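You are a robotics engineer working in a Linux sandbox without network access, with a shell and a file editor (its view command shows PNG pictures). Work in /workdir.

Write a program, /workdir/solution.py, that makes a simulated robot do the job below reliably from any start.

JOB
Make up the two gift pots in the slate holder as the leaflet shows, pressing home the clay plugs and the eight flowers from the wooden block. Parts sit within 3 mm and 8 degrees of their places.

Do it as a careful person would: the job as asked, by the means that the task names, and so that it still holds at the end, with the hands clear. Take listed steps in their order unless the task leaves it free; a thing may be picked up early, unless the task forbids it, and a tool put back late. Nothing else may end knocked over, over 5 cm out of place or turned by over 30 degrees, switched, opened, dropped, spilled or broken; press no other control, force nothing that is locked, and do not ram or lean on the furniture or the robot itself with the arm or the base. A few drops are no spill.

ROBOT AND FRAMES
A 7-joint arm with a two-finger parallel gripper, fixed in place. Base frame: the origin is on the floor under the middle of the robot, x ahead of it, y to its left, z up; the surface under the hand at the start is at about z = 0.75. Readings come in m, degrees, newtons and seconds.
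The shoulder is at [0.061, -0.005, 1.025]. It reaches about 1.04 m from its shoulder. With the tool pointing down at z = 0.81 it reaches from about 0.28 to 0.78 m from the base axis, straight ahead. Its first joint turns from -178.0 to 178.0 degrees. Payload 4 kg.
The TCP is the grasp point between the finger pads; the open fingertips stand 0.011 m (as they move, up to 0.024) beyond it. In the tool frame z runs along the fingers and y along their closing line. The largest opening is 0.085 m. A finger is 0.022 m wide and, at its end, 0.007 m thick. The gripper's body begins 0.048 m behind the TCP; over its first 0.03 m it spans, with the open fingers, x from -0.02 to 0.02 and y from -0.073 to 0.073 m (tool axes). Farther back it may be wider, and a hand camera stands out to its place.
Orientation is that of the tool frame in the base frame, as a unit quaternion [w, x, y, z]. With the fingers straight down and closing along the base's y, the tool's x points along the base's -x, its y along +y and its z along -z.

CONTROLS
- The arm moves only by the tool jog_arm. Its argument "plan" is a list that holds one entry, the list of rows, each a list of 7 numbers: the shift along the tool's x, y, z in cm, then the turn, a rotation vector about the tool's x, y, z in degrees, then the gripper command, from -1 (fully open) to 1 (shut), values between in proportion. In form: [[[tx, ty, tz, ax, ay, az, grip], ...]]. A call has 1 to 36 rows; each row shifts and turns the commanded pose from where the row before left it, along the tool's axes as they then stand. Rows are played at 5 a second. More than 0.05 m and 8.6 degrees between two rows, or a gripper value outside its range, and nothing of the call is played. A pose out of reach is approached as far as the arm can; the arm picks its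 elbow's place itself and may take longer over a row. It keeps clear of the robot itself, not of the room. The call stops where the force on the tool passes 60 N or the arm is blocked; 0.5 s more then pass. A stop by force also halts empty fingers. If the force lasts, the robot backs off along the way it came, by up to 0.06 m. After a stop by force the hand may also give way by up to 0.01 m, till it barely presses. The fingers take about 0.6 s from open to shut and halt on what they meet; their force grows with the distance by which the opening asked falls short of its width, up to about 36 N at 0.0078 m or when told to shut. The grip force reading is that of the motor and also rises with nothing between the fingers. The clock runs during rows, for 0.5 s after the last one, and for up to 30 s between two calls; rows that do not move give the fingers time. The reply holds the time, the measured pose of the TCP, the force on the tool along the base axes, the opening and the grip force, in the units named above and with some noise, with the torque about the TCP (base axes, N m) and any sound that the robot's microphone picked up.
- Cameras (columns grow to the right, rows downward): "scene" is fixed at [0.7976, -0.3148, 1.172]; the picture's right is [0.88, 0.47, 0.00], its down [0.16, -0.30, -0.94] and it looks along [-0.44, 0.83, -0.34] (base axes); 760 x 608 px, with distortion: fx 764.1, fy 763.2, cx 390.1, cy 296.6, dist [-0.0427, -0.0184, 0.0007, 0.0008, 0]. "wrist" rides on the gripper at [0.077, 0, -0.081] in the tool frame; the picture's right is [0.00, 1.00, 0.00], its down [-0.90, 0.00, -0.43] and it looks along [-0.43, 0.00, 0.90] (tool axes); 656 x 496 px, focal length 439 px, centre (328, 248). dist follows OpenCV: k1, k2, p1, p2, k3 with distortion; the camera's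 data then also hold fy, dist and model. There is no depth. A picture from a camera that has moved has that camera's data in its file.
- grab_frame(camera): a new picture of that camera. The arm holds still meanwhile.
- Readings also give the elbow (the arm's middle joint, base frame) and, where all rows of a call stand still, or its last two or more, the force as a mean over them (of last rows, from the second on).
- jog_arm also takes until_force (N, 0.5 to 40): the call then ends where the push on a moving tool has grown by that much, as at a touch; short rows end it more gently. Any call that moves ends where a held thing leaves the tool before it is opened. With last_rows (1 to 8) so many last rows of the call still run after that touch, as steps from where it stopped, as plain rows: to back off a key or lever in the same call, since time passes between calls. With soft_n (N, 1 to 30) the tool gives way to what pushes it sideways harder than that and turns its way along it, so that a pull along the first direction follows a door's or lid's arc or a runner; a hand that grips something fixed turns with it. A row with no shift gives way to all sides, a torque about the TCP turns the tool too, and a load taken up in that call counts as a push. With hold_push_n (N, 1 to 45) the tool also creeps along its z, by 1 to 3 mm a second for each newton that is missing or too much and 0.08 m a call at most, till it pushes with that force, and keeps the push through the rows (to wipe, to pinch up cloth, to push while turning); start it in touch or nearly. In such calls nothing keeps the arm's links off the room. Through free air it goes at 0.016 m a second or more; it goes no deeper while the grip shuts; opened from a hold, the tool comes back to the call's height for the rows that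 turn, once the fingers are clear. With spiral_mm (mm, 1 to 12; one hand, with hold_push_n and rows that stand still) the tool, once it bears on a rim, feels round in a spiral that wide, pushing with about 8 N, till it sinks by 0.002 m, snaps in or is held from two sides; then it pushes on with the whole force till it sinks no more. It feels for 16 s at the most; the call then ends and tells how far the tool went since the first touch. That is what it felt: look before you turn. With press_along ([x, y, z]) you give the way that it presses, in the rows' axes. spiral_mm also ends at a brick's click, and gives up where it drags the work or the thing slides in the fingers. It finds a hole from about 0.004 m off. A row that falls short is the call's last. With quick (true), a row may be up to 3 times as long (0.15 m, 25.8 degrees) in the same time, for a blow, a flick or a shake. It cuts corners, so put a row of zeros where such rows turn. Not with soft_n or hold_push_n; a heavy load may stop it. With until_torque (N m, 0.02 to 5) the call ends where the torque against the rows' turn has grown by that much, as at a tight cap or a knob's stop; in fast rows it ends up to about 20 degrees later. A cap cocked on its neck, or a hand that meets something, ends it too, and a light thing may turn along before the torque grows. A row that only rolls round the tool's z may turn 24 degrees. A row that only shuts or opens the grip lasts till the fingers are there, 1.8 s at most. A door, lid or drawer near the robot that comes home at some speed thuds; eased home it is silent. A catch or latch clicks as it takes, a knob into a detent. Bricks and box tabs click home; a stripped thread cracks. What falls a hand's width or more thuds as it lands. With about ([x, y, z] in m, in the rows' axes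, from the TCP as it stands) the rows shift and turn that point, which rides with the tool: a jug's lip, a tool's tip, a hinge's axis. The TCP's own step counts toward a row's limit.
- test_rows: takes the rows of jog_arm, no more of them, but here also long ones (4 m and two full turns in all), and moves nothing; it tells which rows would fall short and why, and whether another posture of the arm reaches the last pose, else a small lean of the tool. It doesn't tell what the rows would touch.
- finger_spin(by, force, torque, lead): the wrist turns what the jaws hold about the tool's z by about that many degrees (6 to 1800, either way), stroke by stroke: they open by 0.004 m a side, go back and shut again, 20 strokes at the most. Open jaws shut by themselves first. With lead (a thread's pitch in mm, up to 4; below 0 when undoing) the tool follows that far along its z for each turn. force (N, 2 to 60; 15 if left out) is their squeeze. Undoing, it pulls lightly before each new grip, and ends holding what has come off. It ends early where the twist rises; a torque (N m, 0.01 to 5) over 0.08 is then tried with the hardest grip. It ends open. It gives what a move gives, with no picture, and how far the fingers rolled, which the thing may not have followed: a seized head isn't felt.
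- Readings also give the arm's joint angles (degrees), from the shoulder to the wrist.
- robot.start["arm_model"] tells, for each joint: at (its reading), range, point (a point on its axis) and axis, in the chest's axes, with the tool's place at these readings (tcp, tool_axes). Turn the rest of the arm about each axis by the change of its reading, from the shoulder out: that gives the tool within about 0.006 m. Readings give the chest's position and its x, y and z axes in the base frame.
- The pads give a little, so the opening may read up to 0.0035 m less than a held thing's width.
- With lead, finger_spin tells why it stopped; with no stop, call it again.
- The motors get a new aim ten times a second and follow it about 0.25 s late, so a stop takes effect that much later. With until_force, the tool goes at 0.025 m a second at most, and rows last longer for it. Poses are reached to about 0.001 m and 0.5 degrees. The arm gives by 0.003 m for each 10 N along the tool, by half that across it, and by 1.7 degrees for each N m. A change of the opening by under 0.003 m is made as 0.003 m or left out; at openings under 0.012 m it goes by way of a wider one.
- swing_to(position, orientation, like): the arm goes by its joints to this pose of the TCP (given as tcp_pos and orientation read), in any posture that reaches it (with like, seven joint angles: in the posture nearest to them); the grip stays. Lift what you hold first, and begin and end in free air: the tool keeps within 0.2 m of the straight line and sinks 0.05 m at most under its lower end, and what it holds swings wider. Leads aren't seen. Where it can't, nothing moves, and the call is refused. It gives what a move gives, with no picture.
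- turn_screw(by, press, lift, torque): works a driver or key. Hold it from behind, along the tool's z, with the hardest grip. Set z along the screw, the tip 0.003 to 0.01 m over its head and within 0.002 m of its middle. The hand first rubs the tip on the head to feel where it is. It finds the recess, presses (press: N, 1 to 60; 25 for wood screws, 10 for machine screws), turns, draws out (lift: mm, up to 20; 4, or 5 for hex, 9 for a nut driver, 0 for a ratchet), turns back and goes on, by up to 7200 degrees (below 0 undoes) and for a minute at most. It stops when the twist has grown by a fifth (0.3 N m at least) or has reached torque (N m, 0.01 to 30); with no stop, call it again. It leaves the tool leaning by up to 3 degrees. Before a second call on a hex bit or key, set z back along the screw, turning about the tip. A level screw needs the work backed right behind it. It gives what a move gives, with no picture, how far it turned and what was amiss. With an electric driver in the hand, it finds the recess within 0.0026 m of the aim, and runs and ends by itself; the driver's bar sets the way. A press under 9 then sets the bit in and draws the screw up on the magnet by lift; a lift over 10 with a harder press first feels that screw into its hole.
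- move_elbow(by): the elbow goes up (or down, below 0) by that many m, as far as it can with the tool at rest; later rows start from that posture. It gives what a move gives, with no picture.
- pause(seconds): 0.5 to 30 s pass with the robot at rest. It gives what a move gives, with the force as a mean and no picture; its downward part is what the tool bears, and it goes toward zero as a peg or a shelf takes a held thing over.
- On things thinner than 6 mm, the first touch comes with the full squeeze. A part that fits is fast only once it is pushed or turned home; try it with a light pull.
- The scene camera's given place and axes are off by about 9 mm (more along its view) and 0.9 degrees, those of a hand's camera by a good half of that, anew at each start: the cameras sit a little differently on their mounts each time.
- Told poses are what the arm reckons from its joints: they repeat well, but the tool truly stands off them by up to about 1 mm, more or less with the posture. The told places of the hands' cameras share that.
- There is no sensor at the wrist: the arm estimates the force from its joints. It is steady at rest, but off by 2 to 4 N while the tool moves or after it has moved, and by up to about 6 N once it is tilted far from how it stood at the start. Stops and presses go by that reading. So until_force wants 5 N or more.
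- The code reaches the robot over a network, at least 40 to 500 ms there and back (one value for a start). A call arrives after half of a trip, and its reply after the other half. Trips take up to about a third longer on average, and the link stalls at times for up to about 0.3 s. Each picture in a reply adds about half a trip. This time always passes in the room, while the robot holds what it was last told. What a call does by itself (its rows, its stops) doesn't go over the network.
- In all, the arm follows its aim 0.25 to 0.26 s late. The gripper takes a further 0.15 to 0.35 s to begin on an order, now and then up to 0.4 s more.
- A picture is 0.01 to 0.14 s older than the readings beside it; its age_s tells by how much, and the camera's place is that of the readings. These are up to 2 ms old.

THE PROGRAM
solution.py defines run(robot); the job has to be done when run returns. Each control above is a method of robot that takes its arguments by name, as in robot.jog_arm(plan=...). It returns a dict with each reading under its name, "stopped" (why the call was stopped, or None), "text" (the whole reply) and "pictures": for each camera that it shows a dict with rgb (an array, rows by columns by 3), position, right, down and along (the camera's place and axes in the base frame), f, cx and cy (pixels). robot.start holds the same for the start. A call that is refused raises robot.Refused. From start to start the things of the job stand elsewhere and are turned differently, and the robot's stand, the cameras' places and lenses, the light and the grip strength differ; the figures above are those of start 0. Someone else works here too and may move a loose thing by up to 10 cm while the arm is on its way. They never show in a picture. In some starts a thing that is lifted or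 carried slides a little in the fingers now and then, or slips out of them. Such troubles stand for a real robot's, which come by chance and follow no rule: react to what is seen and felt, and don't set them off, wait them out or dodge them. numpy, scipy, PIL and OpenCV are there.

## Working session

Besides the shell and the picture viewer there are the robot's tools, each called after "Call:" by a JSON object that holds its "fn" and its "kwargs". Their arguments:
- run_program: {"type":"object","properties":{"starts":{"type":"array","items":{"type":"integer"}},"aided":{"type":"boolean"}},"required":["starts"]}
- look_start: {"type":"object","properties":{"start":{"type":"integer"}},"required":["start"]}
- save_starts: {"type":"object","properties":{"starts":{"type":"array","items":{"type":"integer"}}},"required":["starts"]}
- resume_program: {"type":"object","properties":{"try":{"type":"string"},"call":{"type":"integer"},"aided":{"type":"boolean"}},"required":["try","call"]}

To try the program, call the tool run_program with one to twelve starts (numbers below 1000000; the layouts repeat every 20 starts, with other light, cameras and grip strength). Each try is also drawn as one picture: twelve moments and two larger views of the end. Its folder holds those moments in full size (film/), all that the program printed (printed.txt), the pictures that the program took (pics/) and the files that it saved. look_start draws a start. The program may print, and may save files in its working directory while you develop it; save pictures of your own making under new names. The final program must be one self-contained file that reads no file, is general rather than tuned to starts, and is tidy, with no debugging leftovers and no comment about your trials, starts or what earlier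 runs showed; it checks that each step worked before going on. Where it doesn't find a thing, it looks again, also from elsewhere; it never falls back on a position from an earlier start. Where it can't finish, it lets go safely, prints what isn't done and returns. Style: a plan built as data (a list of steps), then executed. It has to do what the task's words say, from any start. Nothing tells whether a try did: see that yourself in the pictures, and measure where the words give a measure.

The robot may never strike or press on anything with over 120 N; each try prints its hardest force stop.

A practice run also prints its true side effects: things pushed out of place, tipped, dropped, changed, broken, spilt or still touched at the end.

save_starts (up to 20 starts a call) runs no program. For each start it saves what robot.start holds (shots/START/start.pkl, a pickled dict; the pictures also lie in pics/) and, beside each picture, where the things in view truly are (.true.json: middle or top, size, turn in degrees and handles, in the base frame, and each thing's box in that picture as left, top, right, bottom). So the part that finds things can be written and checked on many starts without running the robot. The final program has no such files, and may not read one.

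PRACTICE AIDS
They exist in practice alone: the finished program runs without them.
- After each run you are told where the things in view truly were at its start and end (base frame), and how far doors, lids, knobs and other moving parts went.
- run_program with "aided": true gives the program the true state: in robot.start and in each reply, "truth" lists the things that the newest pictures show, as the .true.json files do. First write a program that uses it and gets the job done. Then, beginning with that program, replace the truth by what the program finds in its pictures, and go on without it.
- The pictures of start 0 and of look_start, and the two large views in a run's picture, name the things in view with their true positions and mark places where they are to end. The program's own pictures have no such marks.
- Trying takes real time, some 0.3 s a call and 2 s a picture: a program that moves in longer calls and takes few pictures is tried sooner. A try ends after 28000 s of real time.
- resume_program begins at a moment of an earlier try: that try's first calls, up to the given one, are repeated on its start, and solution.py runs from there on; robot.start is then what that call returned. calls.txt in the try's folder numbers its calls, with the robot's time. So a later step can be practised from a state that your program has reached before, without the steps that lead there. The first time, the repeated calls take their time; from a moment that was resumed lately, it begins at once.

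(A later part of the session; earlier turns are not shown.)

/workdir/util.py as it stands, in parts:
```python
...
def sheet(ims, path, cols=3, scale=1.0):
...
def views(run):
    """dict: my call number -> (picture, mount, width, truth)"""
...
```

```bash
cd /workdir; sed -n '/===== bunny tail into the green plug, back right/,$p' runs/020_start80/debug.txt | cut -c1-170 | sed 's/ J3 .* J7 [-0-9.]*//' | head -75
```

```text
184 ===== bunny tail into the green plug, back right
185   jog 393 [492.5 454.3 955.8] F [0.6 -0.8 0.5] w 33.6 g 0.1
185 choose [0.5698 0.2077 0.8399] roll 67.8 lean 0.000115 gap 0.0195 cost 4.33
186   jog 398 [569.4 207.6 929.9] F [-0.5 1 -0.3] w 33.6 g 0
187   direct 0.892 searched 0.756
187 fit flower block [0.6429 0.2419 0.7705] yaw 136.7 tilt 0.0 score 0.892 err [0.9 -0.1 -0.5] 0.667 0
188   jog 400 [569.9 207.7 890.1] F [0.6 2.4 0.7] w 33.6 g 0
189   jog 403 [569.8 208.1 838.9] F [-0.6 0.2 0.9] w 33.6 g 0
190   jog 406 [569.4 207.8 839.2] F [-0.6 0.1 0.9] w 14 g 23.5
191   jog 408 [569.6 207.8 867.8] F [0.5 0.9 -0.2] w 14 g 22.8
192 hold bunny tail [-0.1 0 76.2] change [0 0 0] 0.000115 truth in hand [0.1 -0.6 38.8] mine [0 0 39.7] tilt 1
192 choose [0.5185 0.4509 0.8925] roll -20.3 lean 0.000115 gap 0.00452 cost 3.93
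192 choose [0.5185 0.3759 1.    ] roll -15.1 lean 0.000115 gap 0.0954 cost 0.863
193   jog 411 [536.  320.9 993.8] F [-1.7 -2.1 2] w 6.8 g 0 heard: thud stopped in row 12: the held thing left the tool; the commanded pose is
193 SETBACK the arm was stopped on its way
194   jog 412 [536.1 320.8 993.4] F [-1.9 -1.9 1.3] w 6.8 g 0.1
194 ===== bunny tail into the green plug, back right
194 choose [0.5185 0.4509 0.8925] roll -20.3 lean 0.000115 gap 0.00452 cost 3.66
194 choose [0.5185 0.3759 1.    ] roll -15.1 lean 0.000115 gap 0.0954 cost 0.588
195   jog 415 [ 518.3  376.  1000.4] F [-1.7 1 0.7] w 6.8 g 0
196 SETBACK the bunny tail slipped out of the fingers
197   jog 418 [ 518.3  376.  1000.5] F [-1.6 0.9 0.7] w 26.8 g 0
198   jog 419 [ 518.3  376.  1000.5] F [-1.7 1 0.7] w 26.8 g 0.1
198 ===== bunny tail into the green plug, back right
198 choose [0.6089 0.2328 1.0529] roll -7.98 lean 25 gap 0.195 cost 0.0762
199   jog 422 [ 609.3  232.7 1052.5] F [0.3 -1.5 0.6] w 26.8 g 0
200   direct 0.873 searched 0.873
200 fit flower block [0.6431 0.242  0.7704] yaw 136.7 tilt 0.0 score 0.873 err [1.1 -0 -0.6] 0.667 0
200 rack [cot sta sta str sta]
200 choose [0.489  0.3575 1.0529] roll -9.81 lean 25 gap 0.158 cost 0.06
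201   jog 426 [ 489.5  358.  1052.8] F [1.2 0.7 -0.1] w 26.8 g 0
202 find bunny tail [0.804 0.681 0]
203   jog 428 [ 489.6  358.  1052.9] F [-0.5 0.8 0.6] w 35.6 g 0
203 choose [0.5905 0.3088 0.7851] roll -5.51 lean 16 gap 0 cost 77.3
204   jog 432 [590.3 308.  855. ] F [-0.8 1.4 0.4] w 35.6 g 0.1
205   direct 0.643 searched 0.643
205 fit bunny tail [0.5637 0.2963 0.7636] yaw 24.8 tilt 85.0 score 0.643 err [2.7 0.3 0.6] -17.2 85
206   jog 434 [602.1 315.1 833.3] F [-0.7 1.5 1.1] w 35.6 g 0.1
207   jog 438 [591.3 308.1 786.5] F [-3 1.3 1.6] w 35.6 g 0
208   jog 440 [591.6 307.6 786.4] F [-0.8 -0.2 -0.8] w 12.8 g 25.4
209   jog 442 [591.1 307.7 805.7] F [0 0.8 1.6] w 12.8 g 25.2
209 choose [0.5043 0.4392 0.8852] roll -5.48 lean 67.4 gap 0 cost 30
209 choose [0.5293 0.4642 1.    ] roll -5.45 lean 0.000115 gap 0.0894 cost 4.94
210   jog 446 [ 527.6  463.7 1001.3] F [-0.5 -1.1 1] w 12.8 g 26.9
211 hold bunny tail [-56.6 -0.1 43.4] change [-0 -0 -0] 0.000115 truth in hand [-24.7 -2.5 31.2] mine [-22.6 -0 30.3] tilt 68
211 tip [321.7 408. ] [-18.1   0.4] gain 27.5 level 0.368
211 hold bunny tail [-56.3 -7.2 43] change [0.3 -7.1 -0.5] 6.65 truth in hand [-24.7 -2.5 31.2] mine [-22.4 -2.9 30.1] tilt 68
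211 choose [0.503  0.441  0.8851] roll -10.1 lean 67.8 gap 0 cost 30.1
212   jog 451 [503.  441.1 944.7] F [1.8 -2.5 0.8] w 12.8 g 26.3
213 hold bunny tail [-56.3 -7.2 43] change [-0 -0 0] 0.000115 truth in hand [-24.9 -2.9 30.5] mine [-22.4 -2.9 30.1] tilt 1
213   direct 0.433 searched 0.137
213 fit green plug [0.5051 0.4452 0.8026] yaw -7.0 tilt 0.1 score 0.433 err [1.1 0.2 0.6] 0.991 0
213 choose [0.5241 0.422  1.1329] roll -12.3 lean 25 gap 0.228 cost 0.073
214   jog 456 [ 523.4  422.  1132.9] F [0.2 -0.8 2] w 12.8 g 26.1
215 hold bunny tail [-56.3 -7.2 43] change [-0 0 0] 0.000115 truth in hand [-24.9 -3 31.2] mine [-22.4 -2.9 30.1] tilt 44
215 find slate holder [0.789 0.33 0.291]
215 choose [0.5043 0.4414 0.8861] roll -10 lean 67.8 gap 0 cost 30.1
216   jog 462 [504.4 440.8 946.3] F [1.5 -1 2.2] w 12.8 g 26
217 hold bunny tail [-56.3 -7.2 43] change [0 0 0] 0.000115 truth in hand [-25.3 -3.5 30.7] mine [-22.4 -2.9 30.1] tilt 2
217   direct 0.381 searched 0.198
217 fit green plug [0.5049 0.4451 0.8034] yaw -7.4 tilt 0.1 score 0.381 err [0.9 0.1 1.4] 0.592 0
217 choose [0.5254 0.4225 1.1329] roll -12.2 lean 25 gap 0.227 cost 0.0721
218   jog 466 [ 524.6  423.1 1132.9] F [1.7 -2.2 0.4] w 12.8 g 26.4
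219 hold bunny tail [-56.3 -7.2 43] change [-0 0 0] 0.000115 truth in hand [-24.9 -3.2 31.3] mine [-22.4 -2.9 30.1] tilt 44
219 find slate holder [0.799 0.3 0.294]
219 choose [0.5035 0.4414 0.8862] roll -10.1 lean 67.8 gap 0 cost 30.1
220   jog 472 [503.9 441.4 946.5] F [1.2 -0.4 1.5] w 12.8 g 25.7
221 hold bunny tail [-56.3 -7.2 43] change [0 0 0] 0.000115 truth in hand [-25.4 -3.6 31.2] mine [-22.4 -2.9 30.1] tilt 2
221   direct 0.438 searched 0.219
221 fit green plug [0.5048 0.4453 0.8034] yaw -8.1 tilt 0.1 score 0.438 err [0.8 0.3 1.4] -0.0657 0
221 choose [0.5247 0.4225 1.1329] roll -12.3 lean 25 gap 0.227 cost 0.0714
222   jog 476 [ 524.3  422.8 1132.6] F [0.1 0 0] w 12.8 g 26.2
223 hold bunny tail [-56.3 -7.2 43] change [0 0 0] 0.000115 truth in hand [-24.7 -3.1 32.2] mine [-22.4 -2.9 30.1] tilt 44
223 find slate holder [0.771 0.312 0.307]
223 choose [0.5042 0.4413 0.8862] roll -9.97 lean 67.8 gap 0 cost 30.1
```

```bash
cd /workdir; sed -n '/===== clear the hand/,$p' runs/020_start80/debug.txt | cut -c1-200 | sed 's/ J3 .* J7 [-0-9.]*//' | head -14; grep -n "^19[0-9] " runs/020_start80/calls.txt | head -8; python3 -c "
from util import *
V=views('020_start80')
sheet([V[n][0]['rgb'] for n in (110,115,202,205)],'v/a.png',2,0.9)"
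```

```text
266 ===== clear the hand
267   jog 583 [ 524.4  423.1 1133.2] F [0 0.2 1] w 12.4 g 23.4
267 choose [0.3368 0.5089 0.8276] roll -1.46 lean 68.6 gap 0.0393 cost 1.77
268   jog 587 [336.1 508.9 973.6] F [1.6 -1.9 0.2] w 5.6 g 0.1 heard: thud stopped in row 15: the held thing left the tool; the commanded pose is
268 SETBACK the arm was stopped on its way
269   jog 588 [336.5 509.  973.9] F [2.3 -2.2 0.5] w 7.2 g 0.1
269 ===== clear the hand
270   jog 589 [336.5 509.  973.8] F [2.3 -2.2 0.5] w 7.2 g 0
270 choose [0.3368 0.5089 0.8276] roll -1.46 lean 68.6 gap 0.0393 cost 0.87
271   jog 592 [336.  508.8 907.2] F [2 -2 0.6] w 7.2 g 0
272 SETBACK the bunny tail slipped out of the fingers
273   jog 594 [336.  508.8 907.2] F [2 -1.9 0.6] w 27.2 g 0.1
274   jog 596 [336.1 508.7 950.2] F [1.7 -1.4 0.7] w 27.2 g 0
274 ===== clear the hand
190:190 405.5 s jog_arm
191:191 407.5 s jog_arm
192:192 407.8 s grab_frame
193:193 411.1 s jog_arm
194:194 412.5 s jog_arm
195:195 415.3 s jog_arm
196:196 415.5 s grab_frame
197:197 417.5 s jog_arm
```

View /workdir/v/a.png

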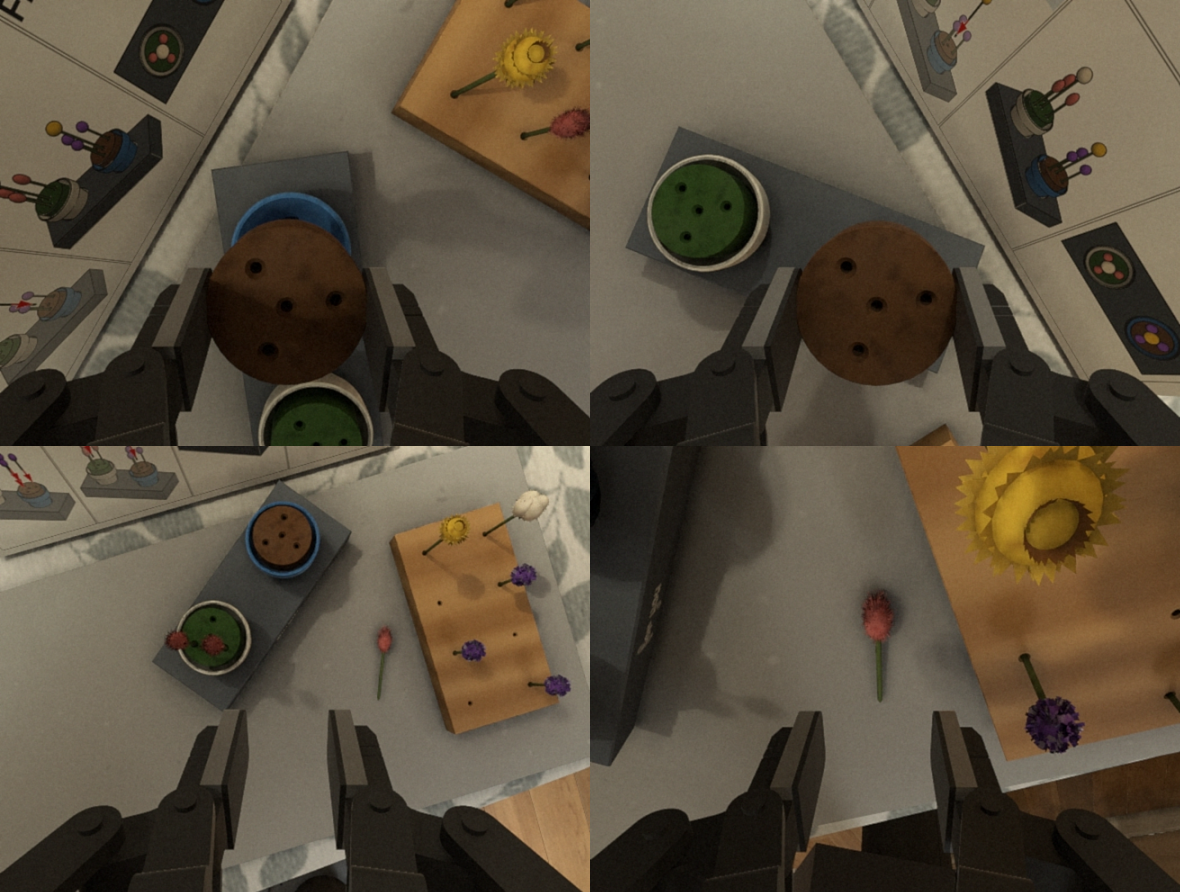

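```bash
cd /workdir; ls; wc -l src/*; cat src/a_geometry.py src/c_arm.py
```

```text
build.py
collect.py
edit.py
end_check.py
exp.py
final_check.py
lib.py
old
pics
runs
shots
slides.py
solution.py
src
start0
t_bias.py
t_board.py
t_col.py
t_conf.py
t_find.py
t_hand.py
t_label.py
t_lie.py
t_lief.py
t_mask.py
t_tip.py
util.py
v
  266 src/a_geometry.py
  174 src/b_vision.py
  147 src/c_arm.py
  181 src/d_bench.py
  515 src/e_job.py
   35 src/z_debug.py
 1318 total
"""Make up the two gift pots: pots into the holder, plugs into the pots, flowers into the plugs.

Everything is found with the wrist camera, by fitting the edges of simple models to its pictures.
A pose is a 4 x 4 matrix in the base frame; a part's frame has its origin under its foot, z up its axis.
"""
import copy
from contextlib import suppress
from dataclasses import dataclass

import cv2
import numpy as np
from scipy.spatial.distance import cdist
from scipy.spatial.transform import Rotation


class Setback(Exception):
    """A step did not go as it should; it may be tried again."""


# ---------------------------------------------------------------- geometry

UP = np.array([0.0, 0.0, 1.0])
inverse = np.linalg.inv
norm = np.linalg.norm


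def pose(position=(0, 0, 0), rotation=np.eye(3)):
    T = np.eye(4)
    T[:3, :3], T[:3, 3] = rotation, position
    return T


def turn(axis, degrees):
    """Rotation about a vector, or about the axis 'x', 'y' or 'z'."""
    axis = np.eye(3)["xyz".index(axis)] if isinstance(axis, str) else unit(axis)
    return Rotation.from_rotvec(axis * degrees, degrees=True).as_matrix()


def turned(T, pivot, rotation):
    return pose(pivot, rotation) @ pose(-pivot) @ T


def raised(T, height):
    return pose(height * UP) @ T


def at_height(T, z):
    return raised(T, z - T[2, 3])


def apply(T, points):
    return np.asarray(points) @ T[:3, :3].T + T[:3, 3]


def unit(v):
    return v / (norm(v, axis=-1, keepdims=True) + 1e-12)


def wrap(degrees, period=360):
    return (degrees + period / 2) % period - period / 2


def bearing(v):
    return np.degrees(np.arctan2(v[1], v[0]))


def angle(a, b):
    return np.degrees(np.arccos(np.clip(unit(a) @ unit(b), -1, 1)))


def yaw_of(T):
    return bearing(T[:3, 0])


def tilt_of(T):
    return angle(T[:3, 2], UP)


def aligning(a, b):
    """The least rotation that brings direction a to direction b."""
    return turn(np.cross(a, b), angle(a, b))


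def grid(*axes):
    return np.stack(np.meshgrid(*axes, indexing="ij"), axis=-1).reshape(-1, len(axes)).astype(float)


def span(half, step):
    n = int(round(half / step))
    return np.arange(-n, n + 1) * step


def disc(radius, step):
    points = grid(span(radius, step), span(radius, step), [0])
    return points[norm(points, axis=1) <= 1.01 * radius]


# ---------------------------------------------------------------- shapes
# edges(eye) lists the edge points in sight from eye, each as a position and a tangent.

def circle(centre, radius, n):
    a = np.linspace(0, 2 * np.pi, n, endpoint=False)
    ring = np.c_[np.cos(a), np.sin(a), 0 * a]
    return np.c_[np.add(centre, radius * ring), np.cross(UP, ring)]


def line(a, b, n):
    a, b = np.array(a, float), np.array(b, float)
    return np.c_[a + np.outer((np.arange(n) + 0.5) / n, b - a), np.tile(unit(b - a), (n, 1))]


class Lathe:
    """A round body given by its profile (radius, height), with marks on its top."""

    def __init__(self, profile, rings, sides, marks=()):
        self.profile, self.rings, self.sides, self.marks = np.array(profile), rings, sides, list(marks)
        self.radius, self.height = self.profile.max(axis=0)
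        self.body = np.vstack([circle([0, 0, z], r, 16)[:, :3] for r, z in self.profile])
        self.hulls = [self.body]
        solid = np.zeros((700, 400), np.uint8)
        cv2.fillPoly(solid, [np.round(self.profile * 1e4 + [0, 50]).astype(np.int32)], 1)
        self.solid = cv2.erode(solid, np.ones((7, 7))) > 0

    def outline(self, eye):
        parts = [circle([0, 0, self.profile[i, 1]], self.profile[i, 0], n) for i, n in self.rings]
        for i, n in self.sides:
            (r0, z0), (r1, z1) = self.profile[i:i + 2]
            grazing = (r0 + (r1 - r0) / (z1 - z0) * (eye[2] - z0)) / (norm(eye[:2]) + 1e-9)
            for side in (1, -1) if abs(grazing) < 1 else ():
                a = np.arctan2(eye[1], eye[0]) + side * np.arccos(grazing)
                c, s = np.cos(a), np.sin(a)
                parts.append(line([r0 * c, r0 * s, z0], [r1 * c, r1 * s, z1], n))
        E = np.vstack(parts)
        rays = E[:, None, :3] + unit(eye - E[:, :3])[:, None] * np.arange(0.001, 0.07, 0.002)[:, None]
        r = np.clip(np.hypot(rays[..., 0], rays[..., 1]) * 1e4, 0, 399).astype(int)
        z = np.clip(rays[..., 2] * 1e4 + 50, 0, 699).astype(int)
        return E[~self.solid[z, r].any(axis=1)]

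    def edges(self, eye):
        return np.vstack([self.outline(eye)] + (self.marks if eye[2] > self.height + 0.02 else []))

    def resting(self, tilt):
        """Its pose when it rests at this tilt with its middle over the origin."""
        R = turn("y", tilt)
        return pose([-R[0, 2] * self.height / 2, 0, -(self.profile @ [-abs(R[2, 0]), R[2, 2]]).min()], R)


class Slab:
    """A box, with marks on or over its top."""

    def __init__(self, length, width, height, marks=()):
        self.size, self.height, self.marks = np.array([length, width, height]), height, list(marks)
        self.body = grid(np.linspace(-0.5, 0.5, 18), np.linspace(-0.5, 0.5, 12), [1]) * self.size

    def edges(self, eye):
        x, y, h = self.size * [0.5, 0.5, 1]
        corners = np.array([[-x, -y, h], [x, -y, h], [x, y, h], [-x, y, h]])
        parts = list(self.marks)
        for a, b in zip(corners, np.roll(corners, -1, axis=0)):
            n = int(30 * norm(b - a) / (x + y))
            parts.append(line(a, b, n))
            if np.cross(b - a, UP) @ (eye - a) > 0:
                parts.append(line(a - h * UP, b - h * UP, n // 2))
        return np.vstack(parts)

    outline = edges


class Sprig:
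    """A thin stem with a round head; head is the height of the head's middle."""

    def __init__(self, height, head, radius):
        self.height, self.head, self.radius = height, head, radius
        ball = unit(grid(*[(-1, 0, 1)] * 3)) * [radius, radius, height - head]
        self.body = np.vstack([ball + head * UP, line([0, 0, 0], head * UP, 8)[:, :3]])
        self.hulls = [1.35 * ball + head * UP, grid((-0.0022, 0.0022), (-0.0022, 0.0022), (0, head))]

    def edges(self, eye):
        side, neck = unit(np.cross(UP, eye)), 2 * self.head - self.height
        stem = [line(s * side + 0.002 * UP, s * side + (neck - 0.002) * UP, 24) for s in (0.00125, -0.00125)]
        across = np.array([side, unit(np.cross(eye - self.head * UP, side)), [0, 0, 0]])
        across *= [self.radius, self.radius, self.height - self.head]
        ring = circle([0, 0, 0], 1, 20)
        return np.vstack(stem + [np.c_[ring[:, :3] @ across + self.head * UP, unit(ring[:, 3:] @ across)]])

    outline = edges

    def resting(self, tilt):
        """Its pose when it lies with its head over the origin."""
        R = turn("y", tilt)
        return pose([-R[0, 2] * self.head, 0, 0.001], R)


class Pads:
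    """The finger pads of the open gripper, in the tool frame."""

    height = 0

    def edges(self, eye):
        x, w, tip, root = 0.011, 0.04255, 0.0114, -0.0262
        parts = []
        for s in (1, -1):
            parts += [line([x, s * (w + t), tip - 0.004], [x, s * (w + t), root + 0.001], 24) for t in (0.00133, 0.0064)]
            parts += [line([x, s * (w + 0.0023), root], [x, s * (w + 0.0054), root], 8),
                      line([x - 0.003, s * w, tip], [0.004 - x, s * w, tip], 16),
                      line([-x, s * w, tip - 0.005], [-x, s * w, root + 0.002], 24)]
        return np.vstack(parts)


def middle(shape, T):
    """The middle of a shape at pose T; of a flower, the middle of its head."""
    return apply(T, [0, 0, shape.head if isinstance(shape, Sprig) else shape.height / 2])


# ---------------------------------------------------------------- the parts

TABLE_TOP, BOARD_TOP = 0.75, 0.759
SOCKETS = {"left": np.array([-0.052, 0, 0.01]), "right": np.array([0.052, 0, 0.01])}  # their floors, in the holder
HOLES = {name: turn("z", a) @ [r, 0, 0.0567] for name, r, a in (
    ("front", 0.015, -90), ("back right", 0.015, 30), ("back left", 0.015, 150), ("middle", 0, 0))}  # in a plug
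RACK = grid((-0.03, 0.03), (-0.075, -0.025, 0.025, 0.075), [0.005])  # where the stems end in the block
PLUG_SEAT = 0.0055  # from a pot's foot to the foot of its plug
PLANTED_DEPTH = 0.0145

PADS = Pads()
BOARD = Slab(0.7, 0.34, 0.009)
POT = Lathe([(0, 0), (0.0182, 0), (0.0275, 0.0395), (0.031, 0.0395), (0.0317, 0.0537), (0.0291, 0.0537),
             (0.0255, 0.0395), (0.0165, 0.003), (0, 0.003)],
            rings=[(1, 30), (3, 40), (4, 48), (5, 48)], sides=[(1, 8), (3, 3)])
PLUG = Lathe([(0, 0), (0.015, 0), (0.0244, 0.033), (0.0244, 0.0567), (0, 0.0567)],
             rings=[(1, 24), (3, 60)], sides=[(1, 7), (2, 5)],
             marks=[circle(hole, r, 12) for hole in HOLES.values() for r in (0.0032, 0.0019)])
POTTED = Lathe([(0, 0.034), (0.031, 0.034), (0.0317, 0.0482), (0.0291, 0.0482), (0.0255, 0.035), (0.0244, 0.035),
                (0.0244, 0.0567), (0, 0.0567)],
               rings=[(2, 48), (3, 48), (6, 60)], sides=[], marks=PLUG.marks)  # a plug with the rim of its pot


def holder_shape(filled=()):
    """The holder: an empty socket shows its edge, a filled one the rim of its pot."""
    return Slab(0.21, 0.084, 0.03, [circle(floor + POT.height * UP, POT.radius, 36) if side in filled else
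                                    circle(floor + 0.0188 * UP, 0.024, 36) for side, floor in SOCKETS.items()])


@dataclass(eq=False)
class Part:
    name: str
    shape: object
    colour: tuple  # against the grey board, as logarithms: brightness, red to green, blue to green; leeway of brightness
    width: float = 0  # the opening of the jaws that hold it
    waist: float = 0  # the height at which it is held
    lies_at: float = 0  # its tilt when it lies on its side


HOLDER = Part("slate holder", holder_shape(), (-0.55, -0.08, 0.08, 0.5))
BLOCK = Part("flower block", Slab(0.104, 0.2, 0.025, [circle(p + 0.02 * UP, 0.0022, 10) for p in RACK]),
             (-0.33, 0.27, -0.4, 0.9))
WHITE_POT = Part("white pot", POT, (-0.1, -0.01, -0.04, 1.3), 0.063, 0.0466, 72)
BLUE_POT = Part("blue pot", POT, (-1.3, -0.69, 0.61, 1.6), 0.063, 0.0466, 72)
GREEN_PLUG = Part("green plug", PLUG, (-0.87, -0.39, -0.63, 1.2), 0.049, 0.05, 74)
BROWN_PLUG = Part("brown plug", PLUG, (-0.8, 0.32, -0.38, 0.9), 0.049, 0.05, 74)
BUNNY_TAIL = Part("bunny tail", Sprig(0.073, 0.0615, 0.007), (-0.68, 0.57, -0.06, 1.2), 0.0133, 0.0615, 85)
STATICE = Part("statice sprig", Sprig(0.068, 0.06, 0.008), (-0.63, 0.35, 0.69, 1.2), 0.0152, 0.06, 84)
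STRAW_FLOWER = Part("straw flower", Sprig(0.101, 0.09, 0.011), (-0.29, 0.2, -1.03, 1.2), 0.0203, 0.09, 84)
COTTON_BOLL = Part("cotton boll", Sprig(0.102, 0.091, 0.011), (0.3, 0.0, -0.06, 0.7), 0.0203, 0.091, 84)
STEM_COLOUR = (-0.7, -0.12, -0.45, 0.7)
FLOWERS = {BUNNY_TAIL: 3, STATICE: 3, STRAW_FLOWER: 1, COTTON_BOLL: 1}  # how many of each there are


# ---------------------------------------------------------------- the arm

SHOULDER = np.array([0.06, 0.0, 1.025])
UPPER_ARM, FOREARM, HAND_LENGTH = 0.4208, 0.3143, 0.3095
OPEN = 0.085
HAND_BOXES = [grid(*sides) for sides in (
    [(-0.02, 0.02), (-0.073, 0.073), (-0.1, -0.048)], [(-0.058, 0.04), (-0.04, 0.04), (-0.3, -0.08)],
    [(0.04, 0.1), (-0.025, 0.025), (-0.13, -0.077)], [(0.03, 0.082), (-0.048, 0.048), (-0.17, -0.133)])]


def fingertip(width):
    """How far the fingers reach beyond the TCP at this opening."""
    return np.sqrt(0.057 ** 2 - (width / 2 - 0.0062) ** 2) - 0.0325


def finger_boxes(width):
    w, tip = width / 2, fingertip(width)
    links = [(0.0115, (w, w + 0.008), (tip - 0.039, tip)), (0.009, (w, w + 0.015), (tip - 0.04, tip - 0.017)),
             (0.016, (w + 0.002, w + 0.022), (-0.055, tip - 0.038)), (0.014, (w, w + 0.036), (-0.06, tip - 0.046))]
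    return [grid((-x, x), np.multiply(y, side), z) for x, y, z in links for side in (1, -1)]


def hand_down(heading, tilt=0):
    """Fingers down, the camera looking toward heading; with a tilt it looks more steeply down."""
    return turn("z", heading) @ np.diag([-1.0, 1.0, -1.0]) @ turn("y", tilt)


def holding(point, rotation, width, depth):
    """The tool pose that has this point between the pads, that deep behind the fingertips."""
    return pose(point - rotation[:, 2] * (fingertip(width) - depth), rotation)


def backed(T, distance):
    return T @ pose([0, 0, -distance])


def azimuth(T):
    return bearing(T[:3, 3] - SHOULDER)


def roll_of(T):
    """About the angle of the last joint at this tool pose."""
    return wrap(bearing(T[:3, 1]) + 90 - azimuth(T))


def within_reach(T):
    wrist = apply(T, [0, 0, -HAND_LENGTH]) - SHOULDER
    d = norm(wrist)
    if not (0.28 < d < 0.722 and norm(wrist[:2]) > 0.15 and abs(roll_of(T)) < 145):
        return False
    bend = np.degrees(np.arccos((d ** 2 + FOREARM ** 2 - UPPER_ARM ** 2) / (2 * d * FOREARM)))
    return angle(turn(np.cross(UP, wrist), bend) @ wrist, T[:3, 2]) < 110


def clearance(T, width, obstacles):
    """The least distance between the hand at pose T and the obstacle points."""
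    q = apply(inverse(T), obstacles[norm(obstacles[:, :2] - T[:2, 3], axis=1) < 0.25])
    boxes = finger_boxes(width) + HAND_BOXES
    gaps = [norm(q - np.clip(q, box.min(axis=0), box.max(axis=0)), axis=1).min(initial=1) for box in boxes]
    return min(*gaps, apply(T, np.vstack(boxes[2:]))[:, 2].min() - BOARD_TOP)


class Arm:
    """Moves the tool between poses, works the fingers and takes pictures."""

    def __init__(self, robot):
        self.robot, self.grip, self.mount, self.snaps = robot, -1.0, TOLD_MOUNT, 0
        self.read(robot.start)

    def read(self, reply):
        w, x, y, z = reply["orientation"]
        self.at = pose(reply["tcp_pos"], Rotation.from_quat([x, y, z, w]).as_matrix())
        self.reply, self.width = reply, reply["gripper_width"]
        self.push = reply.get("mean force", reply["wrist_force"])[2]
        self.snaps += "snap" in reply["text"] or "click" in reply["text"]
        debug_reply(self)  #DBG

    def rows(self, start, goal, step):
        """Rows along the straight line, turning the way that the last joint allows."""
        shift = goal[:3, 3] - start[:3, 3]
        swing = roll_of(goal) - roll_of(start) + wrap(azimuth(goal) - azimuth(start))
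        lean = Rotation.from_matrix((turn("z", swing) @ start[:3, :3]).T @ goal[:3, :3]).as_rotvec(degrees=True)
        n = int(np.ceil(max(1, norm(shift) / step - 1e-6, (abs(swing) + norm(lean)) / 8)))
        path = [pose(start[:3, 3] + s * shift, turn("z", s * swing) @ start[:3, :3] @ turn(lean, s * norm(lean)))
                for s in np.linspace(0, 1, n + 1)]
        steps = [inverse(a) @ b for a, b in zip(path, path[1:])]
        return [np.r_[S[:3, 3] * 100, Rotation.from_matrix(S[:3, :3]).as_rotvec(degrees=True), self.grip].tolist()
                for S in steps]

    def move(self, *goals, step=0.035, **options):
        """Go through the goals. False if the arm was stopped on the way."""
        rows = [row for a, b in zip((self.at,) + goals, goals) for row in self.rows(a, b, step)]
        rows += [] if options else [[0] * 6 + [self.grip]] * 2
        for i in range(0, len(rows), 36):
            self.read(self.robot.jog_arm(plan=[rows[i:i + 36]], **options))
            if self.reply["stopped"]:
                return False
        return True

    def feel_toward(self, goal, force, step=0.004):
        """Go gently toward the goal, stopping at a touch. Gives the distance that is left."""
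        self.move(goal, step=step, until_force=force)
        return norm(self.at[:3, 3] - goal[:3, 3])

    def open_to(self, *widths):
        rows = [[0] * 6 + [float(np.clip(1 - 2 * width / OPEN, -1, 1))] for width in widths]
        self.grip = rows[-1][6]
        self.read(self.robot.jog_arm(plan=[rows + rows[-1:] * 2]))

    def squeeze(self, width, fully):
        """Close in short steps: a flower's head breaks if the fingers come fast or press with their whole force."""
        self.open_to(*(width + 0.0042 - 0.0032 * np.arange(4)), *[0] * fully)

    def picture(self):
        reply = self.robot.grab_frame(camera="wrist")
        debug_picture(self, reply)  #DBG
        return reply["pictures"]["wrist"]

    def look(self):
        view = View(self.picture(), self.mount)
        return view.without([apply(view.tool, box) for box in finger_boxes(self.width)])

    def calibrate(self):
        """Find the camera's true mount, turning the hand till the fingers stand out well."""
        picture = self.robot.start["pictures"]["wrist"]
        for _ in range(5):
            self.mount, score = true_mount(picture)
            debug("mount", score, self.mount[:3, 3] - TOLD_MOUNT[:3, 3])  #DBG
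            if score > 0.6:
                return
            self.move(turned(self.at, self.at[:3, 3], turn("z", -np.sign(roll_of(self.at)) * 40)))
            picture = self.picture()
        raise Setback("the camera does not show the fingers")

    def raise_elbow(self, goal=None):
        """If the elbow stands out sideways, bring it up: with the tool at rest, or else by a swing to the goal."""
        if abs(self.reply["joint angles"][2]) < 40:
            return
        if goal is not None:
            x, y, z, w = Rotation.from_matrix(goal[:3, :3]).as_quat().tolist()
            like = [float(azimuth(goal)), 15, 0, 60, 0, 90, 0]
            with suppress(self.robot.Refused):
                return self.read(self.robot.swing_to(position=goal[:3, 3].tolist(), orientation=[w, x, y, z], like=like))
        with suppress(self.robot.Refused):
            self.read(self.robot.move_elbow(by=0.2))
```

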